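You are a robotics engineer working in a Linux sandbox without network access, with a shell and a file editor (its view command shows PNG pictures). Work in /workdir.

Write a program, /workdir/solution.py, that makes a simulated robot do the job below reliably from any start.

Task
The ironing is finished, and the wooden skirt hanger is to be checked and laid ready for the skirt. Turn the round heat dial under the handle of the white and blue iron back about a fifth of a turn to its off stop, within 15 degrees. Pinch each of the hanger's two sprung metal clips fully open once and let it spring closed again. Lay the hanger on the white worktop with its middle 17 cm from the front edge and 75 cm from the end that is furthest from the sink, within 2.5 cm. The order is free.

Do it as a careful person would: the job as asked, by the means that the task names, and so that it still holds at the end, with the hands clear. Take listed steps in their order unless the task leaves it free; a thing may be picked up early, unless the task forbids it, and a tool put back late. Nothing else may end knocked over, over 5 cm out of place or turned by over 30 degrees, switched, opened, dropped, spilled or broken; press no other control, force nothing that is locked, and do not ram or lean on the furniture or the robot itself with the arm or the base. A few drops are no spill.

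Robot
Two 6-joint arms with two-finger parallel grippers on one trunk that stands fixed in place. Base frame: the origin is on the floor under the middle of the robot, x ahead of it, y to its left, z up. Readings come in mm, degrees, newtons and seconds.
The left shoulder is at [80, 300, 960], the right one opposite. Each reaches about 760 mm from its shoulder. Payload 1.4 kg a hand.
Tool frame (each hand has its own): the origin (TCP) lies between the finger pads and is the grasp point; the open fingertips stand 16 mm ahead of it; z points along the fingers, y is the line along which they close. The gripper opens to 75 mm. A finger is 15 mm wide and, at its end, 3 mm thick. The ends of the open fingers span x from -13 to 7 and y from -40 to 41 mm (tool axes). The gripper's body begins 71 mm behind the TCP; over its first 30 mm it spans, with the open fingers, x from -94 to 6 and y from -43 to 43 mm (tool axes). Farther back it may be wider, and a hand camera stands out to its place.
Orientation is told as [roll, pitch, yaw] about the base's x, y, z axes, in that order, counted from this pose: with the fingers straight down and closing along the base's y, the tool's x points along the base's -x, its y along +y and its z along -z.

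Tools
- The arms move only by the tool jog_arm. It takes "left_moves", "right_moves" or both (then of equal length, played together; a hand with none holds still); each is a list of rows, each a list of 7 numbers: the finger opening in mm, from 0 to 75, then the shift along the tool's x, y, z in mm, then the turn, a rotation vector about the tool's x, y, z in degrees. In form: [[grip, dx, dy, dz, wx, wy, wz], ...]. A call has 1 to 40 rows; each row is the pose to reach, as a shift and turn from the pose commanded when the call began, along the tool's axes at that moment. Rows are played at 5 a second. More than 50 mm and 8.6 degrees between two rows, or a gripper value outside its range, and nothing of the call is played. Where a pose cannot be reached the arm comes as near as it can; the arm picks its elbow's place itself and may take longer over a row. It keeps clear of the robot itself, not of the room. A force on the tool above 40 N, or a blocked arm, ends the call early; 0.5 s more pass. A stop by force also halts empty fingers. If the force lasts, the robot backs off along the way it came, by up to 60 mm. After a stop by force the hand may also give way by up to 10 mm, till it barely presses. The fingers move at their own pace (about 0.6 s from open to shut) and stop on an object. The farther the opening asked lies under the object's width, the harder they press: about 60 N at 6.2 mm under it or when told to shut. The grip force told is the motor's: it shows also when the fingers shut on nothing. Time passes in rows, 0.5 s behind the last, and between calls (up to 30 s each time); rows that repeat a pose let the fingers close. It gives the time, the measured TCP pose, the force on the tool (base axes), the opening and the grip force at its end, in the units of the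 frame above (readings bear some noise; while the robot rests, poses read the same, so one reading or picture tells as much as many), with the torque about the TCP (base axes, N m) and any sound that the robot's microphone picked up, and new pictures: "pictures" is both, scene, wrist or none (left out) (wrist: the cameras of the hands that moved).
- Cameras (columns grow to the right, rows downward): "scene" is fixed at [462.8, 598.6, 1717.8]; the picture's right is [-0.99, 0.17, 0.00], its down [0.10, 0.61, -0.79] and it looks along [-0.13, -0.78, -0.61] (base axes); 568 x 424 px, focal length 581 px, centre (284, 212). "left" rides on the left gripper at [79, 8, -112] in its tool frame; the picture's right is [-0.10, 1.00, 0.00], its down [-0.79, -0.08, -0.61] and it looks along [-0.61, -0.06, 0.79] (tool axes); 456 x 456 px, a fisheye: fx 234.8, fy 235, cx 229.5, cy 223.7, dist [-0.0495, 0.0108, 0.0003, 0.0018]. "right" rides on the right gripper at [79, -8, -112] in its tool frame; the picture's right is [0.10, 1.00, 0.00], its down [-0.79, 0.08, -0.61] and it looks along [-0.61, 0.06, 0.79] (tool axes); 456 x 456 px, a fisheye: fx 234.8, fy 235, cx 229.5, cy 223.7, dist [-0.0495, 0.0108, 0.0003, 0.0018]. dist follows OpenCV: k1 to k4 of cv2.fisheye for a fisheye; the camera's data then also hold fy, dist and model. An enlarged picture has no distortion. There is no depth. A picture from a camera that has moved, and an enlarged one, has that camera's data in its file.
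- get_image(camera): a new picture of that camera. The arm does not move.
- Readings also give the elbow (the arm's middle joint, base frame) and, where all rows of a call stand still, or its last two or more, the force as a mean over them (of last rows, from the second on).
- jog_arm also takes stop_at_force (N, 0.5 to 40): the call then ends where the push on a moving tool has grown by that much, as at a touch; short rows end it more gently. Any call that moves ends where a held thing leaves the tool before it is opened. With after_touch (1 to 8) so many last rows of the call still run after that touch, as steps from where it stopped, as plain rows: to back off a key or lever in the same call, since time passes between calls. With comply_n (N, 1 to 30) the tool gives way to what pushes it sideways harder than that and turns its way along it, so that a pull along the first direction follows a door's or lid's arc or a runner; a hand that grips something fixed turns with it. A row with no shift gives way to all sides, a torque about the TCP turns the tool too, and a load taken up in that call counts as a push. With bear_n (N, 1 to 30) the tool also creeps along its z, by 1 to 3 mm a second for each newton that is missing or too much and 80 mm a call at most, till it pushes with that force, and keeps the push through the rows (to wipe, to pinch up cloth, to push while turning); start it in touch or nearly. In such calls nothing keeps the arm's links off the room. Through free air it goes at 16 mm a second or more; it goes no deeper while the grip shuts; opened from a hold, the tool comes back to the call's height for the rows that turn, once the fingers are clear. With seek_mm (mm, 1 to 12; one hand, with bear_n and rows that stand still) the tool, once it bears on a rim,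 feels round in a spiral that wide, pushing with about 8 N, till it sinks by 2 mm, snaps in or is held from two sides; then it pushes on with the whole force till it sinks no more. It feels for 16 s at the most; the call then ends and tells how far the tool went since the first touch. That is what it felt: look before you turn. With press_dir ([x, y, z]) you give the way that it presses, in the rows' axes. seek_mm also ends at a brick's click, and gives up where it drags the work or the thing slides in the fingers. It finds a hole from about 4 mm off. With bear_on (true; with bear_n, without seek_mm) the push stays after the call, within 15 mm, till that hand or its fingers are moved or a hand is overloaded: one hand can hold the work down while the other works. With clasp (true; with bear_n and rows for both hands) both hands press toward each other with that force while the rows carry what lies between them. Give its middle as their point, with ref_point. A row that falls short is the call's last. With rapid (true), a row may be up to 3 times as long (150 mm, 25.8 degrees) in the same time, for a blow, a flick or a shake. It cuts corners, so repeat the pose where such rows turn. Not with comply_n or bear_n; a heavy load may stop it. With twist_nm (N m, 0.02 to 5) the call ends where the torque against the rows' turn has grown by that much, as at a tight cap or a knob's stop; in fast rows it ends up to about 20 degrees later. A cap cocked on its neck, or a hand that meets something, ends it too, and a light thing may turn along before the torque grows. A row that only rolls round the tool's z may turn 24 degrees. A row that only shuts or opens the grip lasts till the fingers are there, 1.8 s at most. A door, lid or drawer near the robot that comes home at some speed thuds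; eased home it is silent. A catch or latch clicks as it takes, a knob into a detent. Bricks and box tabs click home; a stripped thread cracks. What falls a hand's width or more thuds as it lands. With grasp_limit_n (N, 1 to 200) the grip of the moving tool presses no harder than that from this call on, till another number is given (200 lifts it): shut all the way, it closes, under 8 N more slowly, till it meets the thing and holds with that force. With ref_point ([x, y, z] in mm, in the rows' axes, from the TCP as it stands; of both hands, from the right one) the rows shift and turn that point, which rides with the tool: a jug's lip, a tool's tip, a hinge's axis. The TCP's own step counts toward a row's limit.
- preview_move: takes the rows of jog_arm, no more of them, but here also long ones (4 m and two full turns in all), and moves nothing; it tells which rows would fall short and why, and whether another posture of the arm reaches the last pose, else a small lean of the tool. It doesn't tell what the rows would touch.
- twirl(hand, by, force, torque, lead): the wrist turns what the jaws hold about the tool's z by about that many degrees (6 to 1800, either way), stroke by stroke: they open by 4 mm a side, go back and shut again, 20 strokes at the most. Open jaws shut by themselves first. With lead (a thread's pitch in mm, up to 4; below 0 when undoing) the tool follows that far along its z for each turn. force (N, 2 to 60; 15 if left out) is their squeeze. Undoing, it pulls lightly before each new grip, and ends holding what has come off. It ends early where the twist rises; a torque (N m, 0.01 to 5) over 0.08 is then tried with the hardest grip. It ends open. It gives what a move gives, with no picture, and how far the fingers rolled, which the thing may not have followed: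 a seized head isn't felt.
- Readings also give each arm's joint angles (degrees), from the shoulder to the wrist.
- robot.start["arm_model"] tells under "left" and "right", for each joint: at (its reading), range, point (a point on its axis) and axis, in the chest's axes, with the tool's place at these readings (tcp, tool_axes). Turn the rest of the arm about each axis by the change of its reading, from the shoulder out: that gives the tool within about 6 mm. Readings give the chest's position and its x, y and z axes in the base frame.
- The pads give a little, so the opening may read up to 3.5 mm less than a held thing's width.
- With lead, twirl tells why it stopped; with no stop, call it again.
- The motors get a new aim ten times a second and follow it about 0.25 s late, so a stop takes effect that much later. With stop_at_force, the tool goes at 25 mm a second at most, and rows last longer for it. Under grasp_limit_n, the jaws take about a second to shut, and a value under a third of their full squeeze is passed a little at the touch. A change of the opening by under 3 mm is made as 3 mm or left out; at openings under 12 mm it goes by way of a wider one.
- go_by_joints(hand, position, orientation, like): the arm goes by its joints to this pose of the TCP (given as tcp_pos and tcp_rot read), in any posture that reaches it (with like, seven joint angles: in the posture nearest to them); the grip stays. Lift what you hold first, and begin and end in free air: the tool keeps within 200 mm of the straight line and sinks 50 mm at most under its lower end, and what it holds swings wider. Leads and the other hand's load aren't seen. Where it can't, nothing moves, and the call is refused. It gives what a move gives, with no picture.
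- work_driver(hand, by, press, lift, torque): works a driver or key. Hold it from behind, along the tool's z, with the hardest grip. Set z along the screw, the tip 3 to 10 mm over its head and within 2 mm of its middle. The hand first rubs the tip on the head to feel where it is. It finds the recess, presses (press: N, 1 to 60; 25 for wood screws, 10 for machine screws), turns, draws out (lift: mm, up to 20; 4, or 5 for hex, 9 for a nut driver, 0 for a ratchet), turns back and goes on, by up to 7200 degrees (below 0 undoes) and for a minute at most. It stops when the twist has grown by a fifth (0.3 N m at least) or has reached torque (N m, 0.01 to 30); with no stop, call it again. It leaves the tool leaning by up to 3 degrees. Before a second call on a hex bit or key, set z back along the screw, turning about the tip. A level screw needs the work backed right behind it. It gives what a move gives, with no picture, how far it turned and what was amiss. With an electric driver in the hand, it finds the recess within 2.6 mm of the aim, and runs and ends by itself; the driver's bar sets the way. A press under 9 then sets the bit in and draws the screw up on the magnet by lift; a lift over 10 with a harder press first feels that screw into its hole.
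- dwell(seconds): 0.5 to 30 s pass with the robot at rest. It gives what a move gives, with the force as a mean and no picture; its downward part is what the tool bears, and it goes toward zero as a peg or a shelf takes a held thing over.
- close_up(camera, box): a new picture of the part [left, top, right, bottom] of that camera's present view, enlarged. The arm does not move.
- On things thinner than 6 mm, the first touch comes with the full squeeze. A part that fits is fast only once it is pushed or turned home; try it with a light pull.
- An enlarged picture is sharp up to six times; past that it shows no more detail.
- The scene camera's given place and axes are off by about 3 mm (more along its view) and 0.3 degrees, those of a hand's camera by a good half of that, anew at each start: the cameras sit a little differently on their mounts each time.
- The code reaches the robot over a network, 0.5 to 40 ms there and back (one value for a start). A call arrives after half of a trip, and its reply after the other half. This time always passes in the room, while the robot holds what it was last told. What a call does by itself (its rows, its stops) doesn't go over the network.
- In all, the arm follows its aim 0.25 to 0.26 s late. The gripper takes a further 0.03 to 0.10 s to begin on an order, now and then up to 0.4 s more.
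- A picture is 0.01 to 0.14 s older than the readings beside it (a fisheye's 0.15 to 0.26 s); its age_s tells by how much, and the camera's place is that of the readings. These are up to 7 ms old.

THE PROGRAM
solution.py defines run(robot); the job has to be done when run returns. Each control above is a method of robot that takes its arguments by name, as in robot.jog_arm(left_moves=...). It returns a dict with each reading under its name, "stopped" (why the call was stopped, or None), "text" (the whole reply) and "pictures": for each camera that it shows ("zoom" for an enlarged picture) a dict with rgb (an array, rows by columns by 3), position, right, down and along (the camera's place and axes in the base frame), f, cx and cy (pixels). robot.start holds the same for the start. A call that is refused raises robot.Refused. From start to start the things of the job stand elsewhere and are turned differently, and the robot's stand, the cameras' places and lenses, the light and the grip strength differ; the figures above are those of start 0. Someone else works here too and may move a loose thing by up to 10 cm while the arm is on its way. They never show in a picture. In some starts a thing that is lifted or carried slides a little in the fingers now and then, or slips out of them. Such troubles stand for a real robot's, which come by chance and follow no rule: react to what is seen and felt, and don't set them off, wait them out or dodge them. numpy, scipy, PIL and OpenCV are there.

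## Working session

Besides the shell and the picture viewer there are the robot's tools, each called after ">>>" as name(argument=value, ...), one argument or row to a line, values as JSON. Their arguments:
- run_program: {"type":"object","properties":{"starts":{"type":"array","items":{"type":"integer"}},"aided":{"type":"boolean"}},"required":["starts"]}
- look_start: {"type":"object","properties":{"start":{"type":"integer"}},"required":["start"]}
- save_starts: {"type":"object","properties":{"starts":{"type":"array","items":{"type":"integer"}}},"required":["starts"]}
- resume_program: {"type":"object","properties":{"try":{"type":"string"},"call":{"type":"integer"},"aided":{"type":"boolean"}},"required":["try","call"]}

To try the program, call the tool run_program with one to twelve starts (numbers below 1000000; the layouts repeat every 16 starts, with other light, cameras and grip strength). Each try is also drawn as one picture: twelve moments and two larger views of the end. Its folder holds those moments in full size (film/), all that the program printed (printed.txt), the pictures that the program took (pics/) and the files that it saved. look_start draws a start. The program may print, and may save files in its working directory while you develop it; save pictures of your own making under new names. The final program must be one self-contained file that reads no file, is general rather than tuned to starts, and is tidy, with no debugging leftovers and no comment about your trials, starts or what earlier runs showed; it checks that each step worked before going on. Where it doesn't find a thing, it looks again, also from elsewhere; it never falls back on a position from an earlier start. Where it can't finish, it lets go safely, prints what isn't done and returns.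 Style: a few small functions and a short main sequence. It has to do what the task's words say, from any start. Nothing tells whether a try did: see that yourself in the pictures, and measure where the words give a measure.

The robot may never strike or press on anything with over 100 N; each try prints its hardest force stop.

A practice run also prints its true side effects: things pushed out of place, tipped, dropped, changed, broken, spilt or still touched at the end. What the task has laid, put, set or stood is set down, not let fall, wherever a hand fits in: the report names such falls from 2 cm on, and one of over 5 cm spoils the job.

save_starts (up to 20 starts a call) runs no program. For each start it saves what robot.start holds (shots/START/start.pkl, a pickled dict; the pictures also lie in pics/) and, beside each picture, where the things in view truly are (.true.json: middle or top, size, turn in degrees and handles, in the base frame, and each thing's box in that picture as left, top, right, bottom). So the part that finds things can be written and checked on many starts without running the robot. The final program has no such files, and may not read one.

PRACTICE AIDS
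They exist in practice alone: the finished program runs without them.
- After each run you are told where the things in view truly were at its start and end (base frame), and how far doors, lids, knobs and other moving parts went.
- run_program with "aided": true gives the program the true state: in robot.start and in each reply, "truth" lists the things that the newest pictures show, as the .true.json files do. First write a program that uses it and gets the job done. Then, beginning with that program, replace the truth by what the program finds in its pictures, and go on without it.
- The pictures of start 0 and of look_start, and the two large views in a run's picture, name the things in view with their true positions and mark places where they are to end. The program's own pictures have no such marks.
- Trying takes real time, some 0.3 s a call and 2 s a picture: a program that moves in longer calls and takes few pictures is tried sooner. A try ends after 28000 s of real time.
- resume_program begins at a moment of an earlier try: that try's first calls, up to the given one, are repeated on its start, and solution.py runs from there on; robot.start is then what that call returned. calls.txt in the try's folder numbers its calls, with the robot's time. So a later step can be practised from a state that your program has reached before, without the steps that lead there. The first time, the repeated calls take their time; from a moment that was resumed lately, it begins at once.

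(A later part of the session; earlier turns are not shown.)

```bash
cd /workdir && cat solution.py | sed -n 1,430p
```

```text
"""Turn the iron's heat dial off, pinch both clips of the skirt hanger, and lay the hanger in its place.

The scene camera finds the iron, the hanger and the worktop's edges; the hand cameras guide the last
stretch of each move. Lengths are in mm and angles in degrees. A frame is a pair: origin and axes.
"""
from contextlib import suppress
from itertools import combinations

import cv2
import numpy as np
from scipy.ndimage import gaussian_filter1d, map_coordinates
from scipy.optimize import least_squares
from scipy.signal import find_peaks
from scipy.spatial.transform import Rotation

X, Y, Z = np.eye(3)
TOP = 910.0                                 # height of the worktop
TOP_COLOUR = np.array([1.015, 1.0, 0.975])  # its white in a picture without a colour cast


class Trouble(Exception):
    """A step did not work."""


# ---------------------------------------------------------------- geometry

def unit(v):
    return np.asarray(v, float) / np.linalg.norm(v)


def spin(vector):
    """Rotation matrix of a rotation vector in degrees."""
    return Rotation.from_rotvec(np.asarray(vector, float), degrees=True).as_matrix()


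def turn_of(matrix):
    return Rotation.from_matrix(matrix).as_rotvec(degrees=True)


def project(pic, points):
    """Pixels at which a picture shows points of the base frame."""
    d = np.asarray(points, float) - pic["position"]
    x, y, z = d @ pic["right"], d @ pic["down"], d @ pic["along"]
    if pic.get("model") == "fisheye":
        r = np.hypot(x, y) + 1e-9
        t = np.arctan2(r, z)
        scale = t * np.polyval([*pic["dist"][::-1], 1], t * t) / r
    else:
        scale = 1 / np.maximum(z, 1e-3)
    return np.stack([pic["cx"] + pic["f"] * x * scale, pic["cy"] + pic.get("fy", pic["f"]) * y * scale], -1)


def rays(pic, pixels):
    """Unit lines of sight through pixels."""
    xy = (np.asarray(pixels, float) - [pic["cx"], pic["cy"]]) / [pic["f"], pic.get("fy", pic["f"])]
    z = np.ones_like(xy[..., :1])
    if pic.get("model") == "fisheye":
        r = t = np.linalg.norm(xy, axis=-1, keepdims=True) + 1e-9
        for _ in range(8):
            t = r / np.polyval([*pic["dist"][::-1], 1], t * t)
        xy, z = xy * np.sin(t) / r, np.cos(t)
    d = xy[..., :1] * pic["right"] + xy[..., 1:] * pic["down"] + z * pic["along"]
    return d / np.linalg.norm(d, axis=-1, keepdims=True)


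def on_plane(pic, pixels, point, normal=Z):
    """Where the lines of sight through pixels meet a plane."""
    d = rays(pic, pixels)
    return pic["position"] + d * ((point - pic["position"]) @ normal / (d @ normal))[..., None]


def crossing(sights, guess):
    """The point on the last of some lines of sight that best fits the others and, much less so, a guess."""
    eye, way = sights[-1]
    slants = [(np.cross(w, way), np.cross(w, e - eye)) for e, w in sights] + [(0.1 * way, 0.1 * (guess - eye))]
    return eye + way * sum(a @ b for a, b in slants) / sum(a @ a for a, _ in slants)


def sample(image, pixels):
    return map_coordinates(image, [pixels[..., 1], pixels[..., 0]], order=1, cval=0.0)


def blobs(mask, least):
    """The pixels of each connected part of a mask, the largest part first."""
    _, labels, stats, _ = cv2.connectedComponentsWithStats(mask.astype(np.uint8))
    order = 1 + np.argsort(-stats[1:, 4])
    return [np.argwhere(labels == k)[:, ::-1].astype(float) for k in order if stats[k, 4] >= least]


def channels(pic, blur=0.7):
    return cv2.GaussianBlur(pic["rgb"].astype(np.float32), (0, 0), blur).transpose(2, 0, 1)


def balanced(robot, camera, pic):
    """A picture without its camera's colour cast, which shows on the worktop at the start."""
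    first = robot.start["pictures"][camera]
    patch = project(first, [[x, y, TOP] for x in range(390, 520, 10) for y in range(-400, 200, 10)])
    colours = np.transpose([sample(channel, patch) for channel in channels(first)])
    white = np.median(colours[colours[:, 1] >= 0.8 * np.percentile(colours[:, 1], 90)], 0) + 1
    gains = TOP_COLOUR * white[1] / white
    return {**pic, "rgb": np.minimum(pic["rgb"] * gains, 255 * gains.min())}


def enlarge(robot, camera, pic, points):
    """A new, enlarged picture of the given points."""
    height, width = pic["rgb"].shape[:2]
    size = np.array([width, height])
    pixels = project(pic, points)
    half = size * np.clip((np.ptp(pixels, axis=0) / size).max(), 1 / 6, 0.9) / 2
    middle = np.clip((pixels.min(0) + pixels.max(0)) / 2, half, size - half)
    box = [int(v) for v in (*(middle - half), *(middle + half))]
    return balanced(robot, camera, robot.close_up(camera=camera, box=box)["pictures"]["zoom"])


def picture(robot, camera):
    return balanced(robot, camera, robot.get_image(camera=camera)["pictures"][camera])


# -------------------------------------------------------------------- arms

JOINTS = [0, 1, 3, 4, 5, 6]                 # the third reading is a joint that these arms lack
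STICTION = np.array([0.16, 0.58, 0.28, 0.25, 0.23, 0.15])     # degrees by which a moving joint trails
REACHING = np.array([0, 40, 90, 20, 90, 0.0])                 # the posture from which others are sought
FOLDED = np.array([0, 4, 90, 85, 90, 0.0])  # joint angles that hold a hand above and before the worktop's edge
ASIDE = {"left": np.array([-70, 4, 90, 85, 90, 0.0]), "right": np.array([-15, 2, 30, 85, 90, 0.0])}
# Joint angles from which a hand's camera shows a thing, should the scene camera not.
HAND_VIEWS = {"iron": [("right", [5, 10, 35, 82, 135, 90]), ("right", [20, 10, 40, 85, 145, 90])],
              "worktop": [("right", [-8, 0, 75, 85, 90, 0]), ("right", [-20, 0, 70, 85, 90, 0])],
              "hanger": [("left", [30, 10, 60, 85, 90, 0]), ("right", [20, 10, 60, 85, 90, 0])]}


class Arm:
    """One arm: its kinematics, and moves that allow for the friction in its joints."""

    def __init__(self, robot, side):
        model, chest = robot.start["arm_model"][side], np.array(robot.start["chest position"])
        self.robot, self.side, self.grip = robot, side, 75.0
        self.zero, self.range, self.axes = (np.array(model[k])[JOINTS] for k in ("at", "range", "axis"))
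        self.points = np.array(model["point"])[JOINTS] + chest
        self.home = np.array(model["tcp"]) + chest, spin(turn_of(np.array(model["tool_axes"]).T))
        self.read(robot.start)
        self.aim, self.bias, self.heard_thud = self.q.copy(), np.zeros(6), False

    def read(self, reply):
        self.pos = np.array(reply[f"{self.side}_tcp_pos"])
        angles = reply[f"{self.side}_tcp_rot"]
        self.rot = Rotation.from_euler("xyz", angles, degrees=True).as_matrix() * [-1, 1, -1]
        self.width = reply[f"{self.side}_grip_width"]
        self.q = self.solve(self.pos, self.rot, np.array(reply[f"{self.side}_joint angles"])[JOINTS])[0]

    def pose(self, q):
        """Position and axes of the tool at these joint angles, and the Jacobian there."""
        rot, shift, points, axes = np.eye(3), np.zeros(3), [], []
        for point, axis, step in zip(self.points, self.axes, spin(self.axes * (q - self.zero)[:, None])):
            points.append(rot @ point + shift)
            axes.append(rot @ axis)
            shift, rot = shift + rot @ (point - step @ point), rot @ step
        pos = rot @ self.home[0] + shift
        return pos, rot @ self.home[1], np.vstack([np.radians(np.cross(axes, pos - points).T), np.transpose(axes)])

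    def solve(self, pos, rot, q=REACHING):
        """Joint angles for a pose, and whether they reach it."""
        q = np.array(q, float)
        for _ in range(40):
            here, axes, jacobian = self.pose(q)
            error = np.r_[pos - here, turn_of(rot @ axes.T)]
            if np.linalg.norm(error) < 0.01:
                break
            step = np.linalg.solve(jacobian.T @ jacobian + 1e-3 * np.eye(6), jacobian.T @ error)
            q = np.clip(q + step / max(1, abs(step).max() / 20), *self.range.T)
        return q, np.linalg.norm(error) < 0.5

    def slack(self, pos, rot):
        """Degrees left to the nearest joint limit at a pose, or -1 out of reach."""
        q, reached = self.solve(pos, rot)
        return abs(self.range - q[:, None]).min() if reached else -1

    def send(self, aims):
        """Play joint aims as rows."""
        for first in range(0, len(aims), 40):
            part = aims[first:first + 40]
            pos, rot, _ = self.pose(self.aim)
            rows = [[self.grip, *(rot.T @ (p - pos)).tolist(), *turn_of(rot.T @ r).tolist()]
                    for p, r, _ in map(self.pose, part)]
            try:
                reply = self.robot.jog_arm(**{f"{self.side}_moves": rows})
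            except self.robot.Refused as refusal:
                raise Trouble(f"a move of the {self.side} arm was refused: {refusal}") from refusal
            self.read(reply)
            self.aim, self.heard_thud = part[-1], "thud" in reply["text"]
            if reply["stopped"] or "out of reach" in reply["text"]:
                self.aim, self.bias = self.q.copy(), np.zeros(6)
                raise Trouble(f"the {self.side} arm {reply['stopped'] or 'fell short'}")

    def follow(self, path, touching=False):
        """Go through joint angles, leading each joint by what it trails. In free air, learn from the miss."""
        lead, last, aims = np.clip(self.aim - self.q - self.bias, -STICTION, STICTION), self.q, []
        for q in path:
            moving = abs(q - last) > 0.04
            lead = np.where(moving, np.sign(q - last) * STICTION, lead)
            last = np.where(moving, q, last)
            aims.append(np.clip(last + lead + self.bias, *(self.range + [0.3, -0.3]).T))
        relax = np.linspace(self.aim, aims[0], 2 + int(self.gap(self.aim, aims[0]) / 20))[1:-1]
        self.send([*relax, *aims, aims[-1]])
        if not touching:
            if self.gap(self.q, last) > 30:
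                raise Trouble(f"the {self.side} arm was held up")
            self.bias = np.clip(self.bias + 0.3 * (last - self.q), -2, 2)

    def gap(self, a, b):
        """How far apart the tool is at two sets of joint angles, a degree of turn counting as 5 mm."""
        (p, r, _), (q, s, _) = self.pose(a), self.pose(b)
        return max(np.linalg.norm(p - q), 5 * np.linalg.norm(turn_of(r @ s.T)))

    def goal(self, pos, rot, near=REACHING):
        """Joint angles for a pose that has to be reached."""
        q, reached = self.solve(pos, rot, near)
        if not reached:
            raise Trouble(f"a pose is out of the {self.side} arm's reach")
        return q

    def swing(self, q):
        """Go to joint angles by turning all joints evenly."""
        path = np.linspace(self.q, q, 21)
        self.follow(self.q + (q - self.q) * eased(20 * max(map(self.gap, path, path[1:])) / 25)[:, None])

    def travel(self, q):
        """Go to joint angles the safe way: fold up, turn the shoulder, reach out."""
        for via in (np.r_[self.q[0], FOLDED[1:]], np.r_[q[0], FOLDED[1:]], q):
            if abs(via - self.q).max() > 3 and abs(q - self.q).max() > 3:
                self.swing(via)

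    def slide(self, places, rot=None, step=15, touching=False):
        """Go through one or more places along straight lines, by about `step` mm a row."""
        rot = self.rot if rot is None else rot
        path, start, turn = [self.q], self.pos, turn_of(rot @ self.rot.T)
        for end in np.atleast_2d(places):
            for t in eased(max(np.linalg.norm(end - start) / step, np.linalg.norm(turn) / min(4, step))):
                path.append(self.goal(start + t * (end - start), spin((t - 1) * turn) @ rot, path[-1]))
            start, turn = end, np.zeros(3)
        self.follow(path[1:], touching)

    def fingers(self, opening):
        """Open or shut the fingers with the arm at rest; gives their measured opening."""
        self.grip = float(opening)
        self.send([self.aim] * 4)
        return self.width

    def holds_bar(self):
        return self.grip == 0 and 11 < self.fingers(0) < 20

    def check_hold(self):
        if not self.holds_bar():
            raise Trouble(f"the hanger is not in the {self.side} hand")


def eased(rows):
    """Fractions of a move, row by row, that begin and end slowly."""
    rows = int(np.ceil(rows))
    steps = np.r_[0.5, np.ones(max(rows - 1, 0)), 0.6, 0.3]
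    return np.cumsum(steps) / steps.sum()


# ---------------------------------------------------------------- the iron
# Its frame: the origin is the middle of the dial's face; seen from the handle, x points to
# the right, y up to the iron's tip and z out of the dial. It stands on its heel.

IRON_LEAN = 9.0                             # degrees by which the dial faces downward
DIAL_HEIGHT = 108.3
TANK_SEEN = np.array([-14.3, 16.7, -24.1])  # where the middle of the blue tank shows from the side
BUTTON_SEEN = np.array([2.6, 56.4, 71.0])   # the same of the blue steam button on the handle


def blueness(pic):
    r, g, b = channels(pic)
    return (np.minimum(g, b) - r) / (np.maximum(g, b) + 15) * (b > 0.8 * g)


def iron_axes(yaw):
    return spin(yaw * Z) @ np.column_stack([X, Z, -Y]) @ spin(IRON_LEAN * X)


def find_iron(pic):
    """The iron's frame from the blue tank and button in a picture from the side, or None."""
    offsets = [iron_axes(0) @ point for point in (TANK_SEEN, BUTTON_SEEN)]
    known = offsets[1] - offsets[0]
    for parts in combinations(blobs(blueness(pic) > 0.13, 8)[:8], 2):
        tank, button = (on_plane(pic, part.mean(0), (TOP + DIAL_HEIGHT + offset[2]) * Z)
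                        for part, offset in zip(parts, offsets))
        seen = button - tank
        handle_in_front = seen[0] < 0 and tank[0] > 400
        if handle_in_front and len(parts[0]) > 150 and abs(np.linalg.norm(seen) - np.linalg.norm(known)) < 20:
            yaw = np.degrees(np.arctan2(seen[1], seen[0]) - np.arctan2(known[1], known[0]))
            return button - spin(yaw * Z) @ offsets[1], iron_axes(yaw)
    return None


MARKS = np.array([[-0.5, 53.6, 67.8], [-27.1, 113.3, -39.8], [-34.3, -70.4, -19.5]])   # button; tank's near corners
DISC, DISC_THICK, RIB_HIGH = 23.9, 2.5, 7.1  # radius and thickness of the dial; height of its rib
RISE = 17.0                                 # degrees by which the fingers come from above
NIB = np.array([-5.0, 3.0, 16.0])           # the corner of the shut fingers that works the rib (tool axes)
STAND_OFF = [-55, 35, 12]                   # with the nib here, the hand's camera sees the whole dial
STROKES = (2.3, 20), (1.5, 35), (2.5, 35), (3.5, 40)    # the nib's height over the face, and its follow-through


def landmarks(pic, dial, iron):
    """Pixels of the steam button and the tank's two near corners in a hand picture."""
    parts = blobs(blueness(pic) > 0.13, 100)
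    if len(parts) < 2:
        return None
    flat = [(on_plane(pic, part, dial - 15 * iron[:, 2], iron[:, 2]) - dial) @ iron for part in parts[:4]]
    button = int(np.argmax([f.mean(0) @ [1, 1, 0] for f in flat]))
    tank, flat = (np.vstack([v for k, v in enumerate(values[:4]) if k != button]) for values in (parts, flat))
    reach = flat @ np.transpose([unit([-0.5, 1, 0]), unit([-1, -1, 0])])
    weights = np.exp(reach - reach.max(0))
    return np.vstack([parts[button].mean(0), (weights / weights.sum(0)).T @ tank])


def rim_pixels(pic, dial, iron):
    """Pixels on the dial's outline against the blue tank, and the height of each over its face."""
    radial = spin(np.arange(0, 360, 4)[:, None] * Z) @ X @ iron.T
    height = np.where(radial @ (pic["position"] - dial) > 0, -DISC_THICK, 0)
    steps = DISC + np.linspace(-4, 4, 81)
    pixels = project(pic, dial + radial[:, None] * steps[:, None] + height[:, None, None] * iron[:, 2])
    blue = sample(blueness(pic), pixels)
    good = (blue[:, :8].max(1) < 0.05) & (blue[:, -8:].min(1) > 0.13)
    edge = gaussian_filter1d(np.minimum(blue, 0.25), 2, order=1).argmax(1)
    return pixels[np.arange(len(edge)), edge][good], height[good]


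def fit_iron(view, marks, dial, iron, zoom=None):
    """The iron's frame that best explains the landmarks and, if given, an enlarged dial; and the misfit."""
    pixels, height = rim_pixels(zoom, dial, iron) if zoom else (np.zeros((0, 2)), np.zeros(0))

    def misfit(v):
        origin, axes = dial + v[:3], spin(v[3:]) @ iron
        rim = (on_plane(zoom or view, pixels, origin + height[:, None] * axes[:, 2], axes[:, 2]) - origin) @ axes
        return np.r_[((project(view, origin + MARKS @ axes.T) - marks) / [[1], [1], [2]]).ravel(),
                     np.hypot(rim[:, 0], rim[:, 1]) - DISC, v[3:] / 5]
    fit = least_squares(misfit, np.zeros(6), loss="soft_l1")
    return dial + fit.x[:3], spin(fit.x[3:]) @ iron, abs(fit.fun[:6]).max()


def dial_angle(zoom, dial, iron):
    """Degrees that the dial stands from off, by its red mark; None if that is hidden."""
    r, g, b = channels(zoom)
    for part in blobs(r > 1.6 * np.maximum(g, b) + 10, 30):
        x, y, _ = (on_plane(zoom, part.mean(0), dial + RIB_HIGH * iron[:, 2], iron[:, 2]) - dial) @ iron
        if 10 < np.hypot(x, y) < 20:
            return np.degrees(np.arctan2(y, -x))
    return None


def see_dial(robot, dial, iron):
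    """The iron's frame and the dial's angle, from the right hand's camera."""
    view = picture(robot, "right")
    marks = landmarks(view, dial, iron)
    if marks is None:
        raise Trouble("the hand camera does not show the iron")
    dial, iron, _ = fit_iron(view, marks, dial, iron)
    zoom = enlarge(robot, "right", view, dial + 35 * np.vstack([iron.T[:2], -iron.T[:2]]))
    dial, iron, misfit = fit_iron(view, marks, dial, iron, zoom)
    if misfit > 4:
        raise Trouble("the hand camera does not show the iron clearly")
    return dial, iron, dial_angle(zoom, dial, iron)


def stylus_axes(iron, slant=39, rise=RISE):
    """Tool axes that reach in under the handle with the fingers' sloping edge along the dial."""
    return iron @ spin(-rise * Z) @ spin(slant * Y) @ np.column_stack([Z, -Y, X])


def nib_of(arm, dial, iron):
    return (arm.pos + arm.rot @ NIB - dial) @ iron


def move_nib(arm, dial, iron, places, **how):
    """Take the nib through places of the iron's frame. The wrist's readings lean, the arm's shifts do not."""
    upright = iron_axes(np.degrees(np.arctan2(iron[1, 0], iron[0, 0])))
    rot = stylus_axes(iron)
    now = (arm.pos + rot @ NIB - dial) @ iron
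    arm.slide(arm.pos + (np.array(places) - now) @ upright.T, rot, **how)


def touch_face(robot, arm, dial, iron):
    """Rest the nib on the dial's face; gives how high the camera then takes it to be."""
    for height, touching in ((9, False), (-5, True)):
        move_nib(arm, dial, iron, [-13, -13, height], step=3 if touching else 8, touching=touching)
        dial, iron, _ = see_dial(robot, dial, iron)
    face = nib_of(arm, dial, iron)[2]
    move_nib(arm, dial, iron, [[-20, -13, 13], [-45, 0, 15], STAND_OFF], step=8, touching=True)
    return face


def stroke_dial(robot, arm, dial, iron, angle, height, follow):
    """Set the nib over the rib's red end, `height` mm off the dial's face, and press that end round.

    The arm is soft: it makes its force by aiming `follow` mm and more beyond the rib."""
    fingers, push = spin(-RISE * Z), spin(-min(38, 10 + 0.5 * angle) * Z) @ -Y
    start = spin(-angle * Z) @ [-21, 4, height] + fingers @ [4, 8, 0]
    move_nib(arm, dial, iron, start + [-17, 6, 3], step=6)
    dial, iron, _ = see_dial(robot, dial, iron)
    for _ in range(3):
        move_nib(arm, dial, iron, start, step=6)
        if np.all(abs(nib_of(arm, dial, iron) - start) < [2.5, 4, 1.5]):
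            break
    way = start + np.cumsum([fingers @ [0, -14, 0], 30 * push, [0, -follow, 0]], axis=0)
    move_nib(arm, dial, iron, way, step=3, touching=True)
    move_nib(arm, dial, iron, [nib_of(arm, dial, iron) + [0, 10, 0], [-35, 25, 11]], step=5, touching=True)


def face_dial(robot, arm, dial, iron):
    """Bring the shut fingers before the iron; gives its frame as the hand's camera sees it."""
    arm.fingers(0)
    arm.travel(arm.goal(dial + iron @ [-115, 45, 70], stylus_axes(iron, slant=50, rise=27)))
    dial, iron, _ = see_dial(robot, dial, iron)
    return dial, iron


def dial_to_off(robot, arm, dial, iron):
    """Reach in under the handle, stroke the dial till it is seen at off, and come out again."""
    outside, face = arm.q, None
    for stroke in (*STROKES, None):
        move_nib(arm, dial, iron, STAND_OFF)
        dial, iron, angle = see_dial(robot, dial, iron)
        if angle is None or angle < 4 or stroke is None:
            break
        if face is None:
            face = touch_face(robot, arm, dial, iron)
        height, follow = stroke
```

```bash
cd /workdir && cat solution.py | sed -n 430,850p
```

```text
        height, follow = stroke
        stroke_dial(robot, arm, dial, iron, angle, face + height, follow)
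    arm.swing(outside)
    arm.travel(FOLDED)
    if angle is None or angle > 10:
        raise Trouble("the dial was not seen at its off stop")


# -------------------------------------------------------------- the hanger
# Its frame: the origin is the middle of the bar, y points to the hook and z out of the
# side that carries the clips' levers.

CLIP_AT, BAR_HEIGHT = 110.0, TOP + 6
MIDDLE = 7.0                                # from the bar's axis to the middle of the whole hanger
# Places along the bar where bare wood begins or ends, their heights over its top face, and their weights.
WHOLE_BAR = np.array([[-170, -150, -121, -99, 99, 121, 150, 170],
                      [-1, -1, 4, 4, 4, 4, -1, -1], [1, -2, 4, -4, 4, -4, 2, -1]])
NEAR_END = np.array([[20, 99, 121, 150, 170], [0, 6, 6, 0, 0], [-1, 4, -4, 2, -1]])


def middle(hanger):
    return hanger[0] + MIDDLE * hanger[1][:, 1]


def plan_view(pic, centre, along, half, normal=Z, step=1.5, shady=False):
    """A grid on a plane, how far its colour stands out as a wooden stripe, and its brightness.

    With `shady`, colour counts for more where it is dark, which tells shaded wood from brownish shadows."""
    a, b = (np.arange(-h, h, step) for h in half)
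    grid = centre + a[:, None, None] * np.cross(normal, along) + b[None, :, None] * along
    pixels = project(pic, grid)
    r, g, b = channels(pic)
    wood = sample((r - b) * (g > 0.55 * r) * (350 / (r + 150) if shady else 1), pixels)
    return grid, cv2.morphologyEx(wood, cv2.MORPH_TOPHAT, np.ones((31, 31))), sample(r, pixels)


def match_bar(pic, point, along, pattern):
    """Slide a pattern of wood and clips along a stripe: the best score (0 if it is no sharp peak) and its place."""
    _, wood, light = plan_view(pic, point, along, (60, 400))
    wood, light, at = wood[37:44].mean(0), light[37:44].mean(0), np.arange(-400, 400, 1.5)
    share = np.clip(wood / max(1, np.percentile(wood[abs(at) < 40], 75)), 0, 1)
    total = 1.5 * np.cumsum((share - 0.5) * (light > 45))
    eye, shifts = pic["position"] - point, np.arange(-160, 160, 0.5)
    seen = eye @ along + (shifts[:, None] + pattern[0] - eye @ along) / (1 - pattern[1] / eye[2])
    scores = np.interp(seen, at + 0.75, total) @ pattern[2]
    shift = shifts[scores.argmax()]
    sharp = scores.max() - scores[abs(shifts - shift) > 10].max() > 10
    return scores.max() * sharp, point + shift * along


def find_bars(pic, near, along, half, pattern, least, bridge=1):
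    """Score and frame of each stripe around a point that fits a pattern, pointing about `along`; the best first.

    Pieces that lie in line, less than `bridge` grid steps apart, count as one stripe."""
    grid, wood, _ = plan_view(pic, np.r_[near[:2], BAR_HEIGHT + 5], along, half)
    bars = []
    for part in blobs(cv2.morphologyEx(np.uint8(wood > 22), cv2.MORPH_CLOSE, np.ones((1, bridge))), 250)[:8]:
        cells = tuple(part.astype(int).T[::-1])
        points = grid[cells][wood[cells] >= 0.55 * np.percentile(wood[cells], 75)]    # not a clip's warm sheen
        spread, ways = np.linalg.eigh(np.cov(points.T))
        if spread[2] > 18 ** 2 and spread[1] < 11 ** 2:
            way = ways[:, 2] * np.sign(ways[:, 2] @ along)
            score, centre = match_bar(pic, points.mean(0), way, pattern)
            bars.append((score, centre - 5 * Z, np.column_stack([way, np.cross(Z, way), Z])))
    return sorted((bar for bar in bars if bar[0] > least), key=lambda bar: -bar[0])


def find_hanger(pic, goal):
    """The frame of the hanger lying on the worktop, or None. Laid at its goal, a part of it is enough."""
    along = goal[1][:, 0]
    whole = find_bars(pic, 500 * X - 50 * Y, -X, (480, 360), WHOLE_BAR, 85)
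    ends = find_bars(pic, goal[0] + 95 * along, along, (60, 80), NEAR_END, 40, bridge=21)
    for score, centre, axes in whole + ends:
        if np.linalg.norm(centre - goal[0]) < 35 and axes[:, 0] @ along > 0.97:
            return centre, axes
        if score > 105:
            left, right = (plan_view(pic, centre + side * axes[:, 1], axes[:, 0], (15, 25))[2] for side in (34, -34))
            hook_on_right = abs(np.diff(right)).mean() > abs(np.diff(left)).mean()
            return centre, axes @ spin(180 * hook_on_right * Z)
    return None


def refind_hanger(pic, hanger, end, within):
    """The hanger's frame from the picture of a hand that hovers over one end of it."""
    centre, axes = hanger
    for _, seen, ways in find_bars(pic, centre + 55 * end * axes[:, 0], end * axes[:, 0], (75, 75), NEAR_END, 40):
        if np.linalg.norm(seen - centre) < within:
            return seen, ways * [end, end, 1]
    raise Trouble("the hanger is no longer where it was seen")


def refind_held(pic, hanger, clip, sights):
    """The frame of the hanger in the other hand, from the end of its bar as seen from the hook's side.

    Adds the line of sight to that end to the earlier ones, which give its distance."""
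    centre, axes = hanger
    end = np.array([148, -6, 0]) * clip
    grid, wood, _ = plan_view(pic, centre + axes @ (end - 35 * clip * X), axes[:, 0], (60, 85),
                              normal=axes[:, 1], step=1.0, shady=True)
    parts = blobs(wood > max(30, 0.56 * np.percentile(wood, 97)), 400)
    if not parts:
        raise Trouble("the hand camera does not show the held bar")
    x, y, z = ((grid[tuple(parts[0].astype(int).T[::-1])] - centre) @ axes).T
    tip = clip * np.percentile(clip * x, 99.5)
    near = abs(x - tip) < 75
    slope, height = np.polyfit(x[near] - tip, z[near], 1)
    sights.append((pic["position"], unit(centre + axes @ [tip, y[0], height] - pic["position"])))
    seen = crossing(sights, centre + axes @ end)
    if abs(slope) > 0.3 or np.linalg.norm(seen - centre - axes @ end) > 50:
        raise Trouble("the bar has shifted in the fingers")
    axes = axes @ spin(-np.degrees(np.arctan(slope)) * Y)
    return seen - axes @ end, axes


# ------------------------------------------------------------- the worktop

# The hanger's place. The task asks for 170 mm from the front edge, while its marked place lies
# 141 mm from the edge that shows; FROM_EDGE is within the tolerance of both.
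FROM_EDGE, FROM_END = 154.0, 750.0
TOP_THICK = 40.0
# A slight tilt of the scene camera misplaces far things more than near ones. This share of
# its error at the iron is its error in the stretch from the far end to the hanger's place.
FAR_SHARE = 0.6


def steps_across(image, pic, starts, way, offsets):
    """How sharply an image rises at each offset along `way`: the median over lines from several starts."""
    values = sample(image, project(pic, starts[:, None] + offsets[:, None] * way))
    return np.median(gaussian_filter1d(values, 3, order=1, mode="nearest"), 0)


def find_worktop(pic):
    """The corner of the worktop's front edge and far end, and its inward and sinkward directions; or None."""
    r, g, _ = channels(pic, 0.5)
    offsets, ways = np.arange(240.0, 480), spin(np.arange(-4, 4.1, 0.25)[:, None] * Z)
    rises = np.array([steps_across(g, pic, TOP * Z + np.arange(-400, 150, 5)[:, None] * way[:, 1], way[:, 0], offsets)
                      for way in ways])
    edges, _ = find_peaks(rises.max(0), height=max(3, 0.5 * rises.max()), distance=20)
    if len(edges) == 0:
        return None
    at = edges[-1]                          # any others belong to things before the worktop
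    inward, sinkward, _ = ways[rises[:, at].argmax()].T
    eye = pic["position"]
    # From in front of the worktop, the step is the lower edge of its front face.
    edge = offsets[at] + max(0, offsets[at] - eye @ inward) * TOP_THICK / (eye[2] - TOP)
    offsets = np.arange(-950.0, -400)
    starts = TOP * Z + (edge + np.arange(20, 120, 2))[:, None] * inward
    wall = -steps_across((r - g) / (r + 10), pic, starts, sinkward, offsets)
    if wall.max() < 0.002:
        return None
    return edge * inward + offsets[wall.argmax()] * sinkward + TOP * Z, inward, sinkward


# --------------------------------------------------- handling the hanger

# A grip: the end of the bar that the hand leans to, by how many degrees, and how far from the middle it grips.
GRIPS = [(end, lean, 38) for end in (1, -1) for lean in (20, 25, 15, 30, 10, 0)]
LONG_GRIPS = [(end, lean, 72) for end in (1, -1) for lean in (30, 38)]
HOLD_HEIGHT, HOLD_ROLL = 44.0, 50.0         # how the left hand offers the clips to the right one
APPROACH = (95, 50), (67, 25), (40, 0)      # how far back and aside from a clip the right hand looks at it


def lying(point, yaw):
    """The frame of a hanger that lies with its middle at a point and its hook to the right."""
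    axes = spin((180 + yaw) * Z)
    return np.r_[point[:2], BAR_HEIGHT] - MIDDLE * axes[:, 1], axes


def grip_pose(hanger, grip, rise=0.0):
    """The tool's pose on the bar with its tip level with the bar's underside, or some way above."""
    (centre, axes), (end, lean, at) = hanger, grip
    rot = np.diag([end, -end, -1]) @ spin(-lean * Y)
    return centre + axes @ [end * at, 0, -6 - (rot @ [7, 0, 16])[2]] + rise * Z, axes @ rot


def choose_grip(arm, hangers, grips=GRIPS):
    """A grip with which the arm can hold the hanger in all these frames, or None."""
    def merit(grip):
        return min(8, *(arm.slack(*grip_pose(hanger, grip, rise)) for hanger in hangers for rise in (0, 70)))
    grip = max(grips, key=merit)
    return grip if merit(grip) > 2 else None


def touch_down(arm, hanger, grip):
    """Lower the hand to its place on the lying bar, till the worktop lightly stops it."""
    for rise in range(-10, -45, -7):
        pos, rot = grip_pose(hanger, grip, rise)
        arm.slide(pos, rot, step=4, touching=True)
        if arm.pos[2] - pos[2] > 8:
            break


def hover(robot, arm, hanger, grip):
    """Bring the open hand close over the hanger, looking again on the way; gives its frame as the hand sees it."""
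    arm.fingers(50)
    arm.travel(arm.goal(*grip_pose(hanger, grip, 70)))
    found = refind_hanger(picture(robot, arm.side), hanger, grip[0], within=55)
    arm.slide(*grip_pose(found, grip, 35))
    return refind_hanger(picture(robot, arm.side), found, grip[0], within=12)


def take(robot, arm, hanger, grip):
    """Grip and lift the hanger; gives how far from `hanger` the hand found it."""
    found = hover(robot, arm, hanger, grip)
    arm.slide(*grip_pose(found, grip, 15))
    touch_down(arm, found, grip)
    arm.fingers(0)
    arm.check_hold()
    arm.slide(*grip_pose(found, grip, 30), step=6, touching=True)
    return found[0] - hanger[0]


def lay(arm, hanger, grip):
    """Carry the hanger low over the worktop, set it down in a frame and let go."""
    arm.slide(*grip_pose(hanger, grip, 30))
    arm.check_hold()
    arm.slide(*grip_pose(hanger, grip, 14), step=6)
    touch_down(arm, hanger, grip)
    arm.fingers(45)
    arm.slide(*grip_pose(hanger, grip, 70), step=10, touching=True)


def pinch_pose(hanger, clip, back=0.0, aside=0.0):
    """The tool's pose with one finger over a clip's lever and the other under the bar, or some way off.

    It slants toward the robot, and tilts so that the pad bears on the lever's very end."""
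    centre, axes = hanger
    rot = axes @ spin(-10 * X) @ spin(-15 * Z) @ np.column_stack([X, Z, -Y])
    return centre + axes @ [clip * CLIP_AT + 5, 0, 4] - rot @ [aside, 0, back], rot


def pinch(robot, arm, holder, hanger, clip):
    """Pinch a clip of the held hanger open and let it spring shut.

    Fully open, it thuds against its stop and keeps the fingers farther apart than the bare bar."""
    deeper = 0
    for _ in range(3):
        sights = []
        for back, aside in APPROACH:
            arm.slide(*pinch_pose(hanger, clip, back, aside))
            hanger = refind_held(picture(robot, arm.side), hanger, clip, sights)
        holder.check_hold()
        arm.slide(*pinch_pose(hanger, clip, 36), step=6)
        arm.slide(*pinch_pose(hanger, clip, -deeper), step=6, touching=True)
        width = arm.fingers(0)
        opened = arm.heard_thud and 14 < width < 22
        arm.fingers(46)
        arm.slide(*pinch_pose(hanger, clip, 90), touching=True)
        if opened:
            return
        deeper += 12 if width <= 14 else -8
    raise Trouble("a clip was not pinched fully open")


# ----------------------------------------------------------------- the job

class Job:
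    """The three steps. Each may be begun anew after trouble, and goes on from what it then sees."""

    def __init__(self, robot):
        self.robot, self.left, self.right = robot, Arm(robot, "left"), Arm(robot, "right")
        self.worktop, self.far_error, self.clips = None, 0.0, [-1, 1]
        self.shift = np.zeros(3)            # from where the scene camera sees the hanger to where the left hand does

    def views(self, name):
        """Pictures to seek a thing in: from the scene camera with the arms ever farther aside, then from a hand."""
        for arm in (self.left, self.right):
            arm.travel(ASIDE[arm.side])
            yield "scene", picture(self.robot, "scene")
        for side, posture in HAND_VIEWS[name]:
            arm = self.left if side == "left" else self.right
            arm.travel(np.array(posture, float))
            pic = picture(self.robot, side)
            arm.travel(ASIDE[side])
            yield side, pic

    def look_for(self, name, finder, *known):
        """What a finder finds first, and the camera that showed it."""
        for camera, pic in self.views(name):
            found = finder(pic, *known)
            if found is not None:
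                return found, camera
        raise Trouble(f"the {name} was not found")

    def on_worktop(self, from_edge, from_end):
        """The point of the worktop at these distances from its front edge and its far end."""
        if self.worktop is None:
            self.right.travel(ASIDE["right"])
            self.worktop, camera = self.look_for("worktop", find_worktop)
            if camera != "scene":
                self.far_error = 0.0
        corner, inward, sinkward = self.worktop
        return corner + from_edge * inward + (from_end - self.far_error) * sinkward

    def goal(self):
        """The hanger's frame in its place, with the bar in line with the left arm."""
        point = self.on_worktop(FROM_EDGE, FROM_END)
        x, y, _ = point - self.left.points[0]
        return lying(point, np.degrees(np.arctan2(y, x)))

    def between_arms(self, yaw):
        """The hanger's frame where both arms reach it."""
        return lying([self.on_worktop(90, FROM_END)[0], -40], yaw)

    def see_hanger(self):
        return self.look_for("hanger", find_hanger, self.goal())

    def bring_near(self, hanger):
        """Lay the hanger between the arms, with whichever of them reaches it."""
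        near = self.between_arms(-10)
        for grips in (GRIPS, LONG_GRIPS):
            for arm in (self.right, self.left):
                grip = choose_grip(arm, [hanger, near], grips)
                if grip is not None:
                    take(self.robot, arm, hanger, grip)
                    lay(arm, near, grip)
                    return arm.travel(FOLDED)
        raise Trouble("the hanger is out of reach")

    def fetch(self, hanger, camera, frames):
        """Get the hanger into the left hand, which is to bring it to these frames and to its goal.

        Gives the grip, and the goal as that arm's readings have it."""
        centre, axes = goal = self.goal()
        for _ in range(3):
            grip = choose_grip(self.left, [hanger, goal, *frames])
            if grip is not None:
                shift = take(self.robot, self.left, hanger, grip)
                if camera == "scene" and np.linalg.norm(shift) < 32:
                    self.shift = shift
                return grip, (centre + self.shift, axes)
            self.bring_near(hanger)
            hanger, camera = self.see_hanger()
        raise Trouble("the left hand does not reach the hanger")

    def turn_dial(self):
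        (guess, axes), camera = self.look_for("iron", find_iron)
        dial, iron = face_dial(self.robot, self.right, guess, axes)
        error = guess - dial + (axes - iron) @ BUTTON_SEEN
        if camera == "scene" and np.linalg.norm(error) < 45:
            self.far_error = FAR_SHARE * error[1]
        dial_to_off(self.robot, self.right, dial, iron)

    def pinch_clips(self):
        """The left hand holds the hanger with its hook side raised, the right one pinches."""
        if not self.clips:
            return
        level = self.between_arms(-30)
        held = level[0] + HOLD_HEIGHT * Z, level[1] @ spin(HOLD_ROLL * X)
        grip, goal = self.fetch(*self.see_hanger(), [level, held])
        self.left.slide(*grip_pose(level, grip, 30))
        self.left.slide(*grip_pose(held, grip))
        try:
            self.right.fingers(46)
            self.right.travel(self.right.goal(*pinch_pose(held, self.clips[0], *APPROACH[0])))
            while self.clips:
                pinch(self.robot, self.right, self.left, held, self.clips[0])
                self.clips.pop(0)
        finally:
            withdraw(self.right)
            if self.left.holds_bar():
                self.left.slide(*grip_pose(level, grip, 30))
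                lay(self.left, self.between_arms(-10) if self.clips else goal, grip)

    def measure_hanger(self):
        """Like see_hanger; but where the scene camera does not show it, the left hand measures it from close by."""
        hanger, camera = self.see_hanger()
        grip = None if camera == "scene" else choose_grip(self.left, [hanger])
        if grip is None:
            return hanger, camera
        centre, axes = found = hover(self.robot, self.left, hanger, grip)
        self.left.slide(*grip_pose(found, grip, 70))
        self.left.travel(ASIDE["left"])
        return (centre - self.shift, axes), "left"

    def place_hanger(self):
        """Measure where the hanger lies, and lay it anew till that is its place."""
        for limit in (6, 8, 10):
            hanger, camera = self.measure_hanger()
            miss = np.linalg.norm(middle(hanger) - middle(self.goal()))
            if miss < limit:
                return
            grip, goal = self.fetch(hanger, camera, [])
            lay(self.left, goal, grip)
        raise Trouble("the hanger was not seen in its place")


def withdraw(arm):
    """Set down and let go of what the hand holds, draw it back along its fingers and fold the arm."""
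    with suppress(Trouble):
        if arm.holds_bar():
            arm.slide(np.r_[arm.pos[:2], TOP + 10], step=4, touching=True)
    with suppress(Trouble):
        if arm.width > arm.grip + 3:
            arm.fingers(max(46, min(75, arm.width + 15)))
        if arm.pos[2] < TOP + 190 and abs(arm.q - FOLDED)[1:].max() > 5:
            arm.slide(arm.pos - 50 * arm.rot[:, 2], touching=True)
    with suppress(Trouble):
        arm.travel(FOLDED)


def run(robot):
    job = Job(robot)
    steps = {"turn the iron's dial off": job.turn_dial,
             "pinch both clips": job.pinch_clips,
             "lay the hanger in its place": job.place_hanger}
    for name, step in steps.items():
        for _ in range(7):
            try:
                step()
                break
            except (Trouble, ValueError, robot.Refused) as trouble:
                print(f"Trouble in the step '{name}': {trouble}")
                withdraw(job.right)
                withdraw(job.left)
        else:
            print(f"NOT DONE: {name}")
```

```bash
cd /workdir && ls; for d in $(ls -d */*044* 2>/dev/null | head -30); do if [ -f $d/printed.txt ]; then echo "== $d"; cat $d/printed.txt; fi; done; find . -name printed.txt -newer keep/final044.py | sort | while read f; do echo "-- $f"; cat $f; done
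```

```text
__pycache__
dev
keep
pics
runs
shots
solution.py
src
start0
== runs/043_start1044
== runs/044_start1048
== runs/044_start1049
Trouble in the step 'pinch both clips': the hanger is no longer where it was seen
== runs/044_start1050
Trouble in the step 'lay the hanger in its place': the hanger is no longer where it was seen
== runs/044_start1051
Trouble in the step 'pinch both clips': the hanger is no longer where it was seen
== runs/044_start1052
Trouble in the step 'pinch both clips': the right arm stopped in row 7 (right hand): the held thing left the tool; the commanded pose is now the measured one
== runs/044_start1053
== runs/044_start1054
== runs/044_start1055
== runs/044_start1056
== runs/044_start1057
== runs/044_start1058
Trouble in the step 'pinch both clips': the hanger is no longer where it was seen
== runs/044_start1059
Trouble in the step 'pinch both clips': the hanger is no longer where it was seen
-- ./runs/044_start1048/printed.txt
-- ./runs/044_start1049/printed.txt
Trouble in the step 'pinch both clips': the hanger is no longer where it was seen
-- ./runs/044_start1050/printed.txt
Trouble in the step 'lay the hanger in its place': the hanger is no longer where it was seen
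-- ./runs/044_start1051/printed.txt
Trouble in the step 'pinch both clips': the hanger is no longer where it was seen
-- ./runs/044_start1052/printed.txt
Trouble in the step 'pinch both clips': the right arm stopped in row 7 (right hand): the held thing left the tool; the commanded pose is now the measured one
-- ./runs/044_start1053/printed.txt
-- ./runs/044_start1054/printed.txt
-- ./runs/044_start1055/printed.txt
-- ./runs/044_start1056/printed.txt
-- ./runs/044_start1057/printed.txt
-- ./runs/044_start1058/printed.txt
Trouble in the step 'pinch both clips': the hanger is no longer where it was seen
-- ./runs/044_start1059/printed.txt
Trouble in the step 'pinch both clips': the hanger is no longer where it was seen
```

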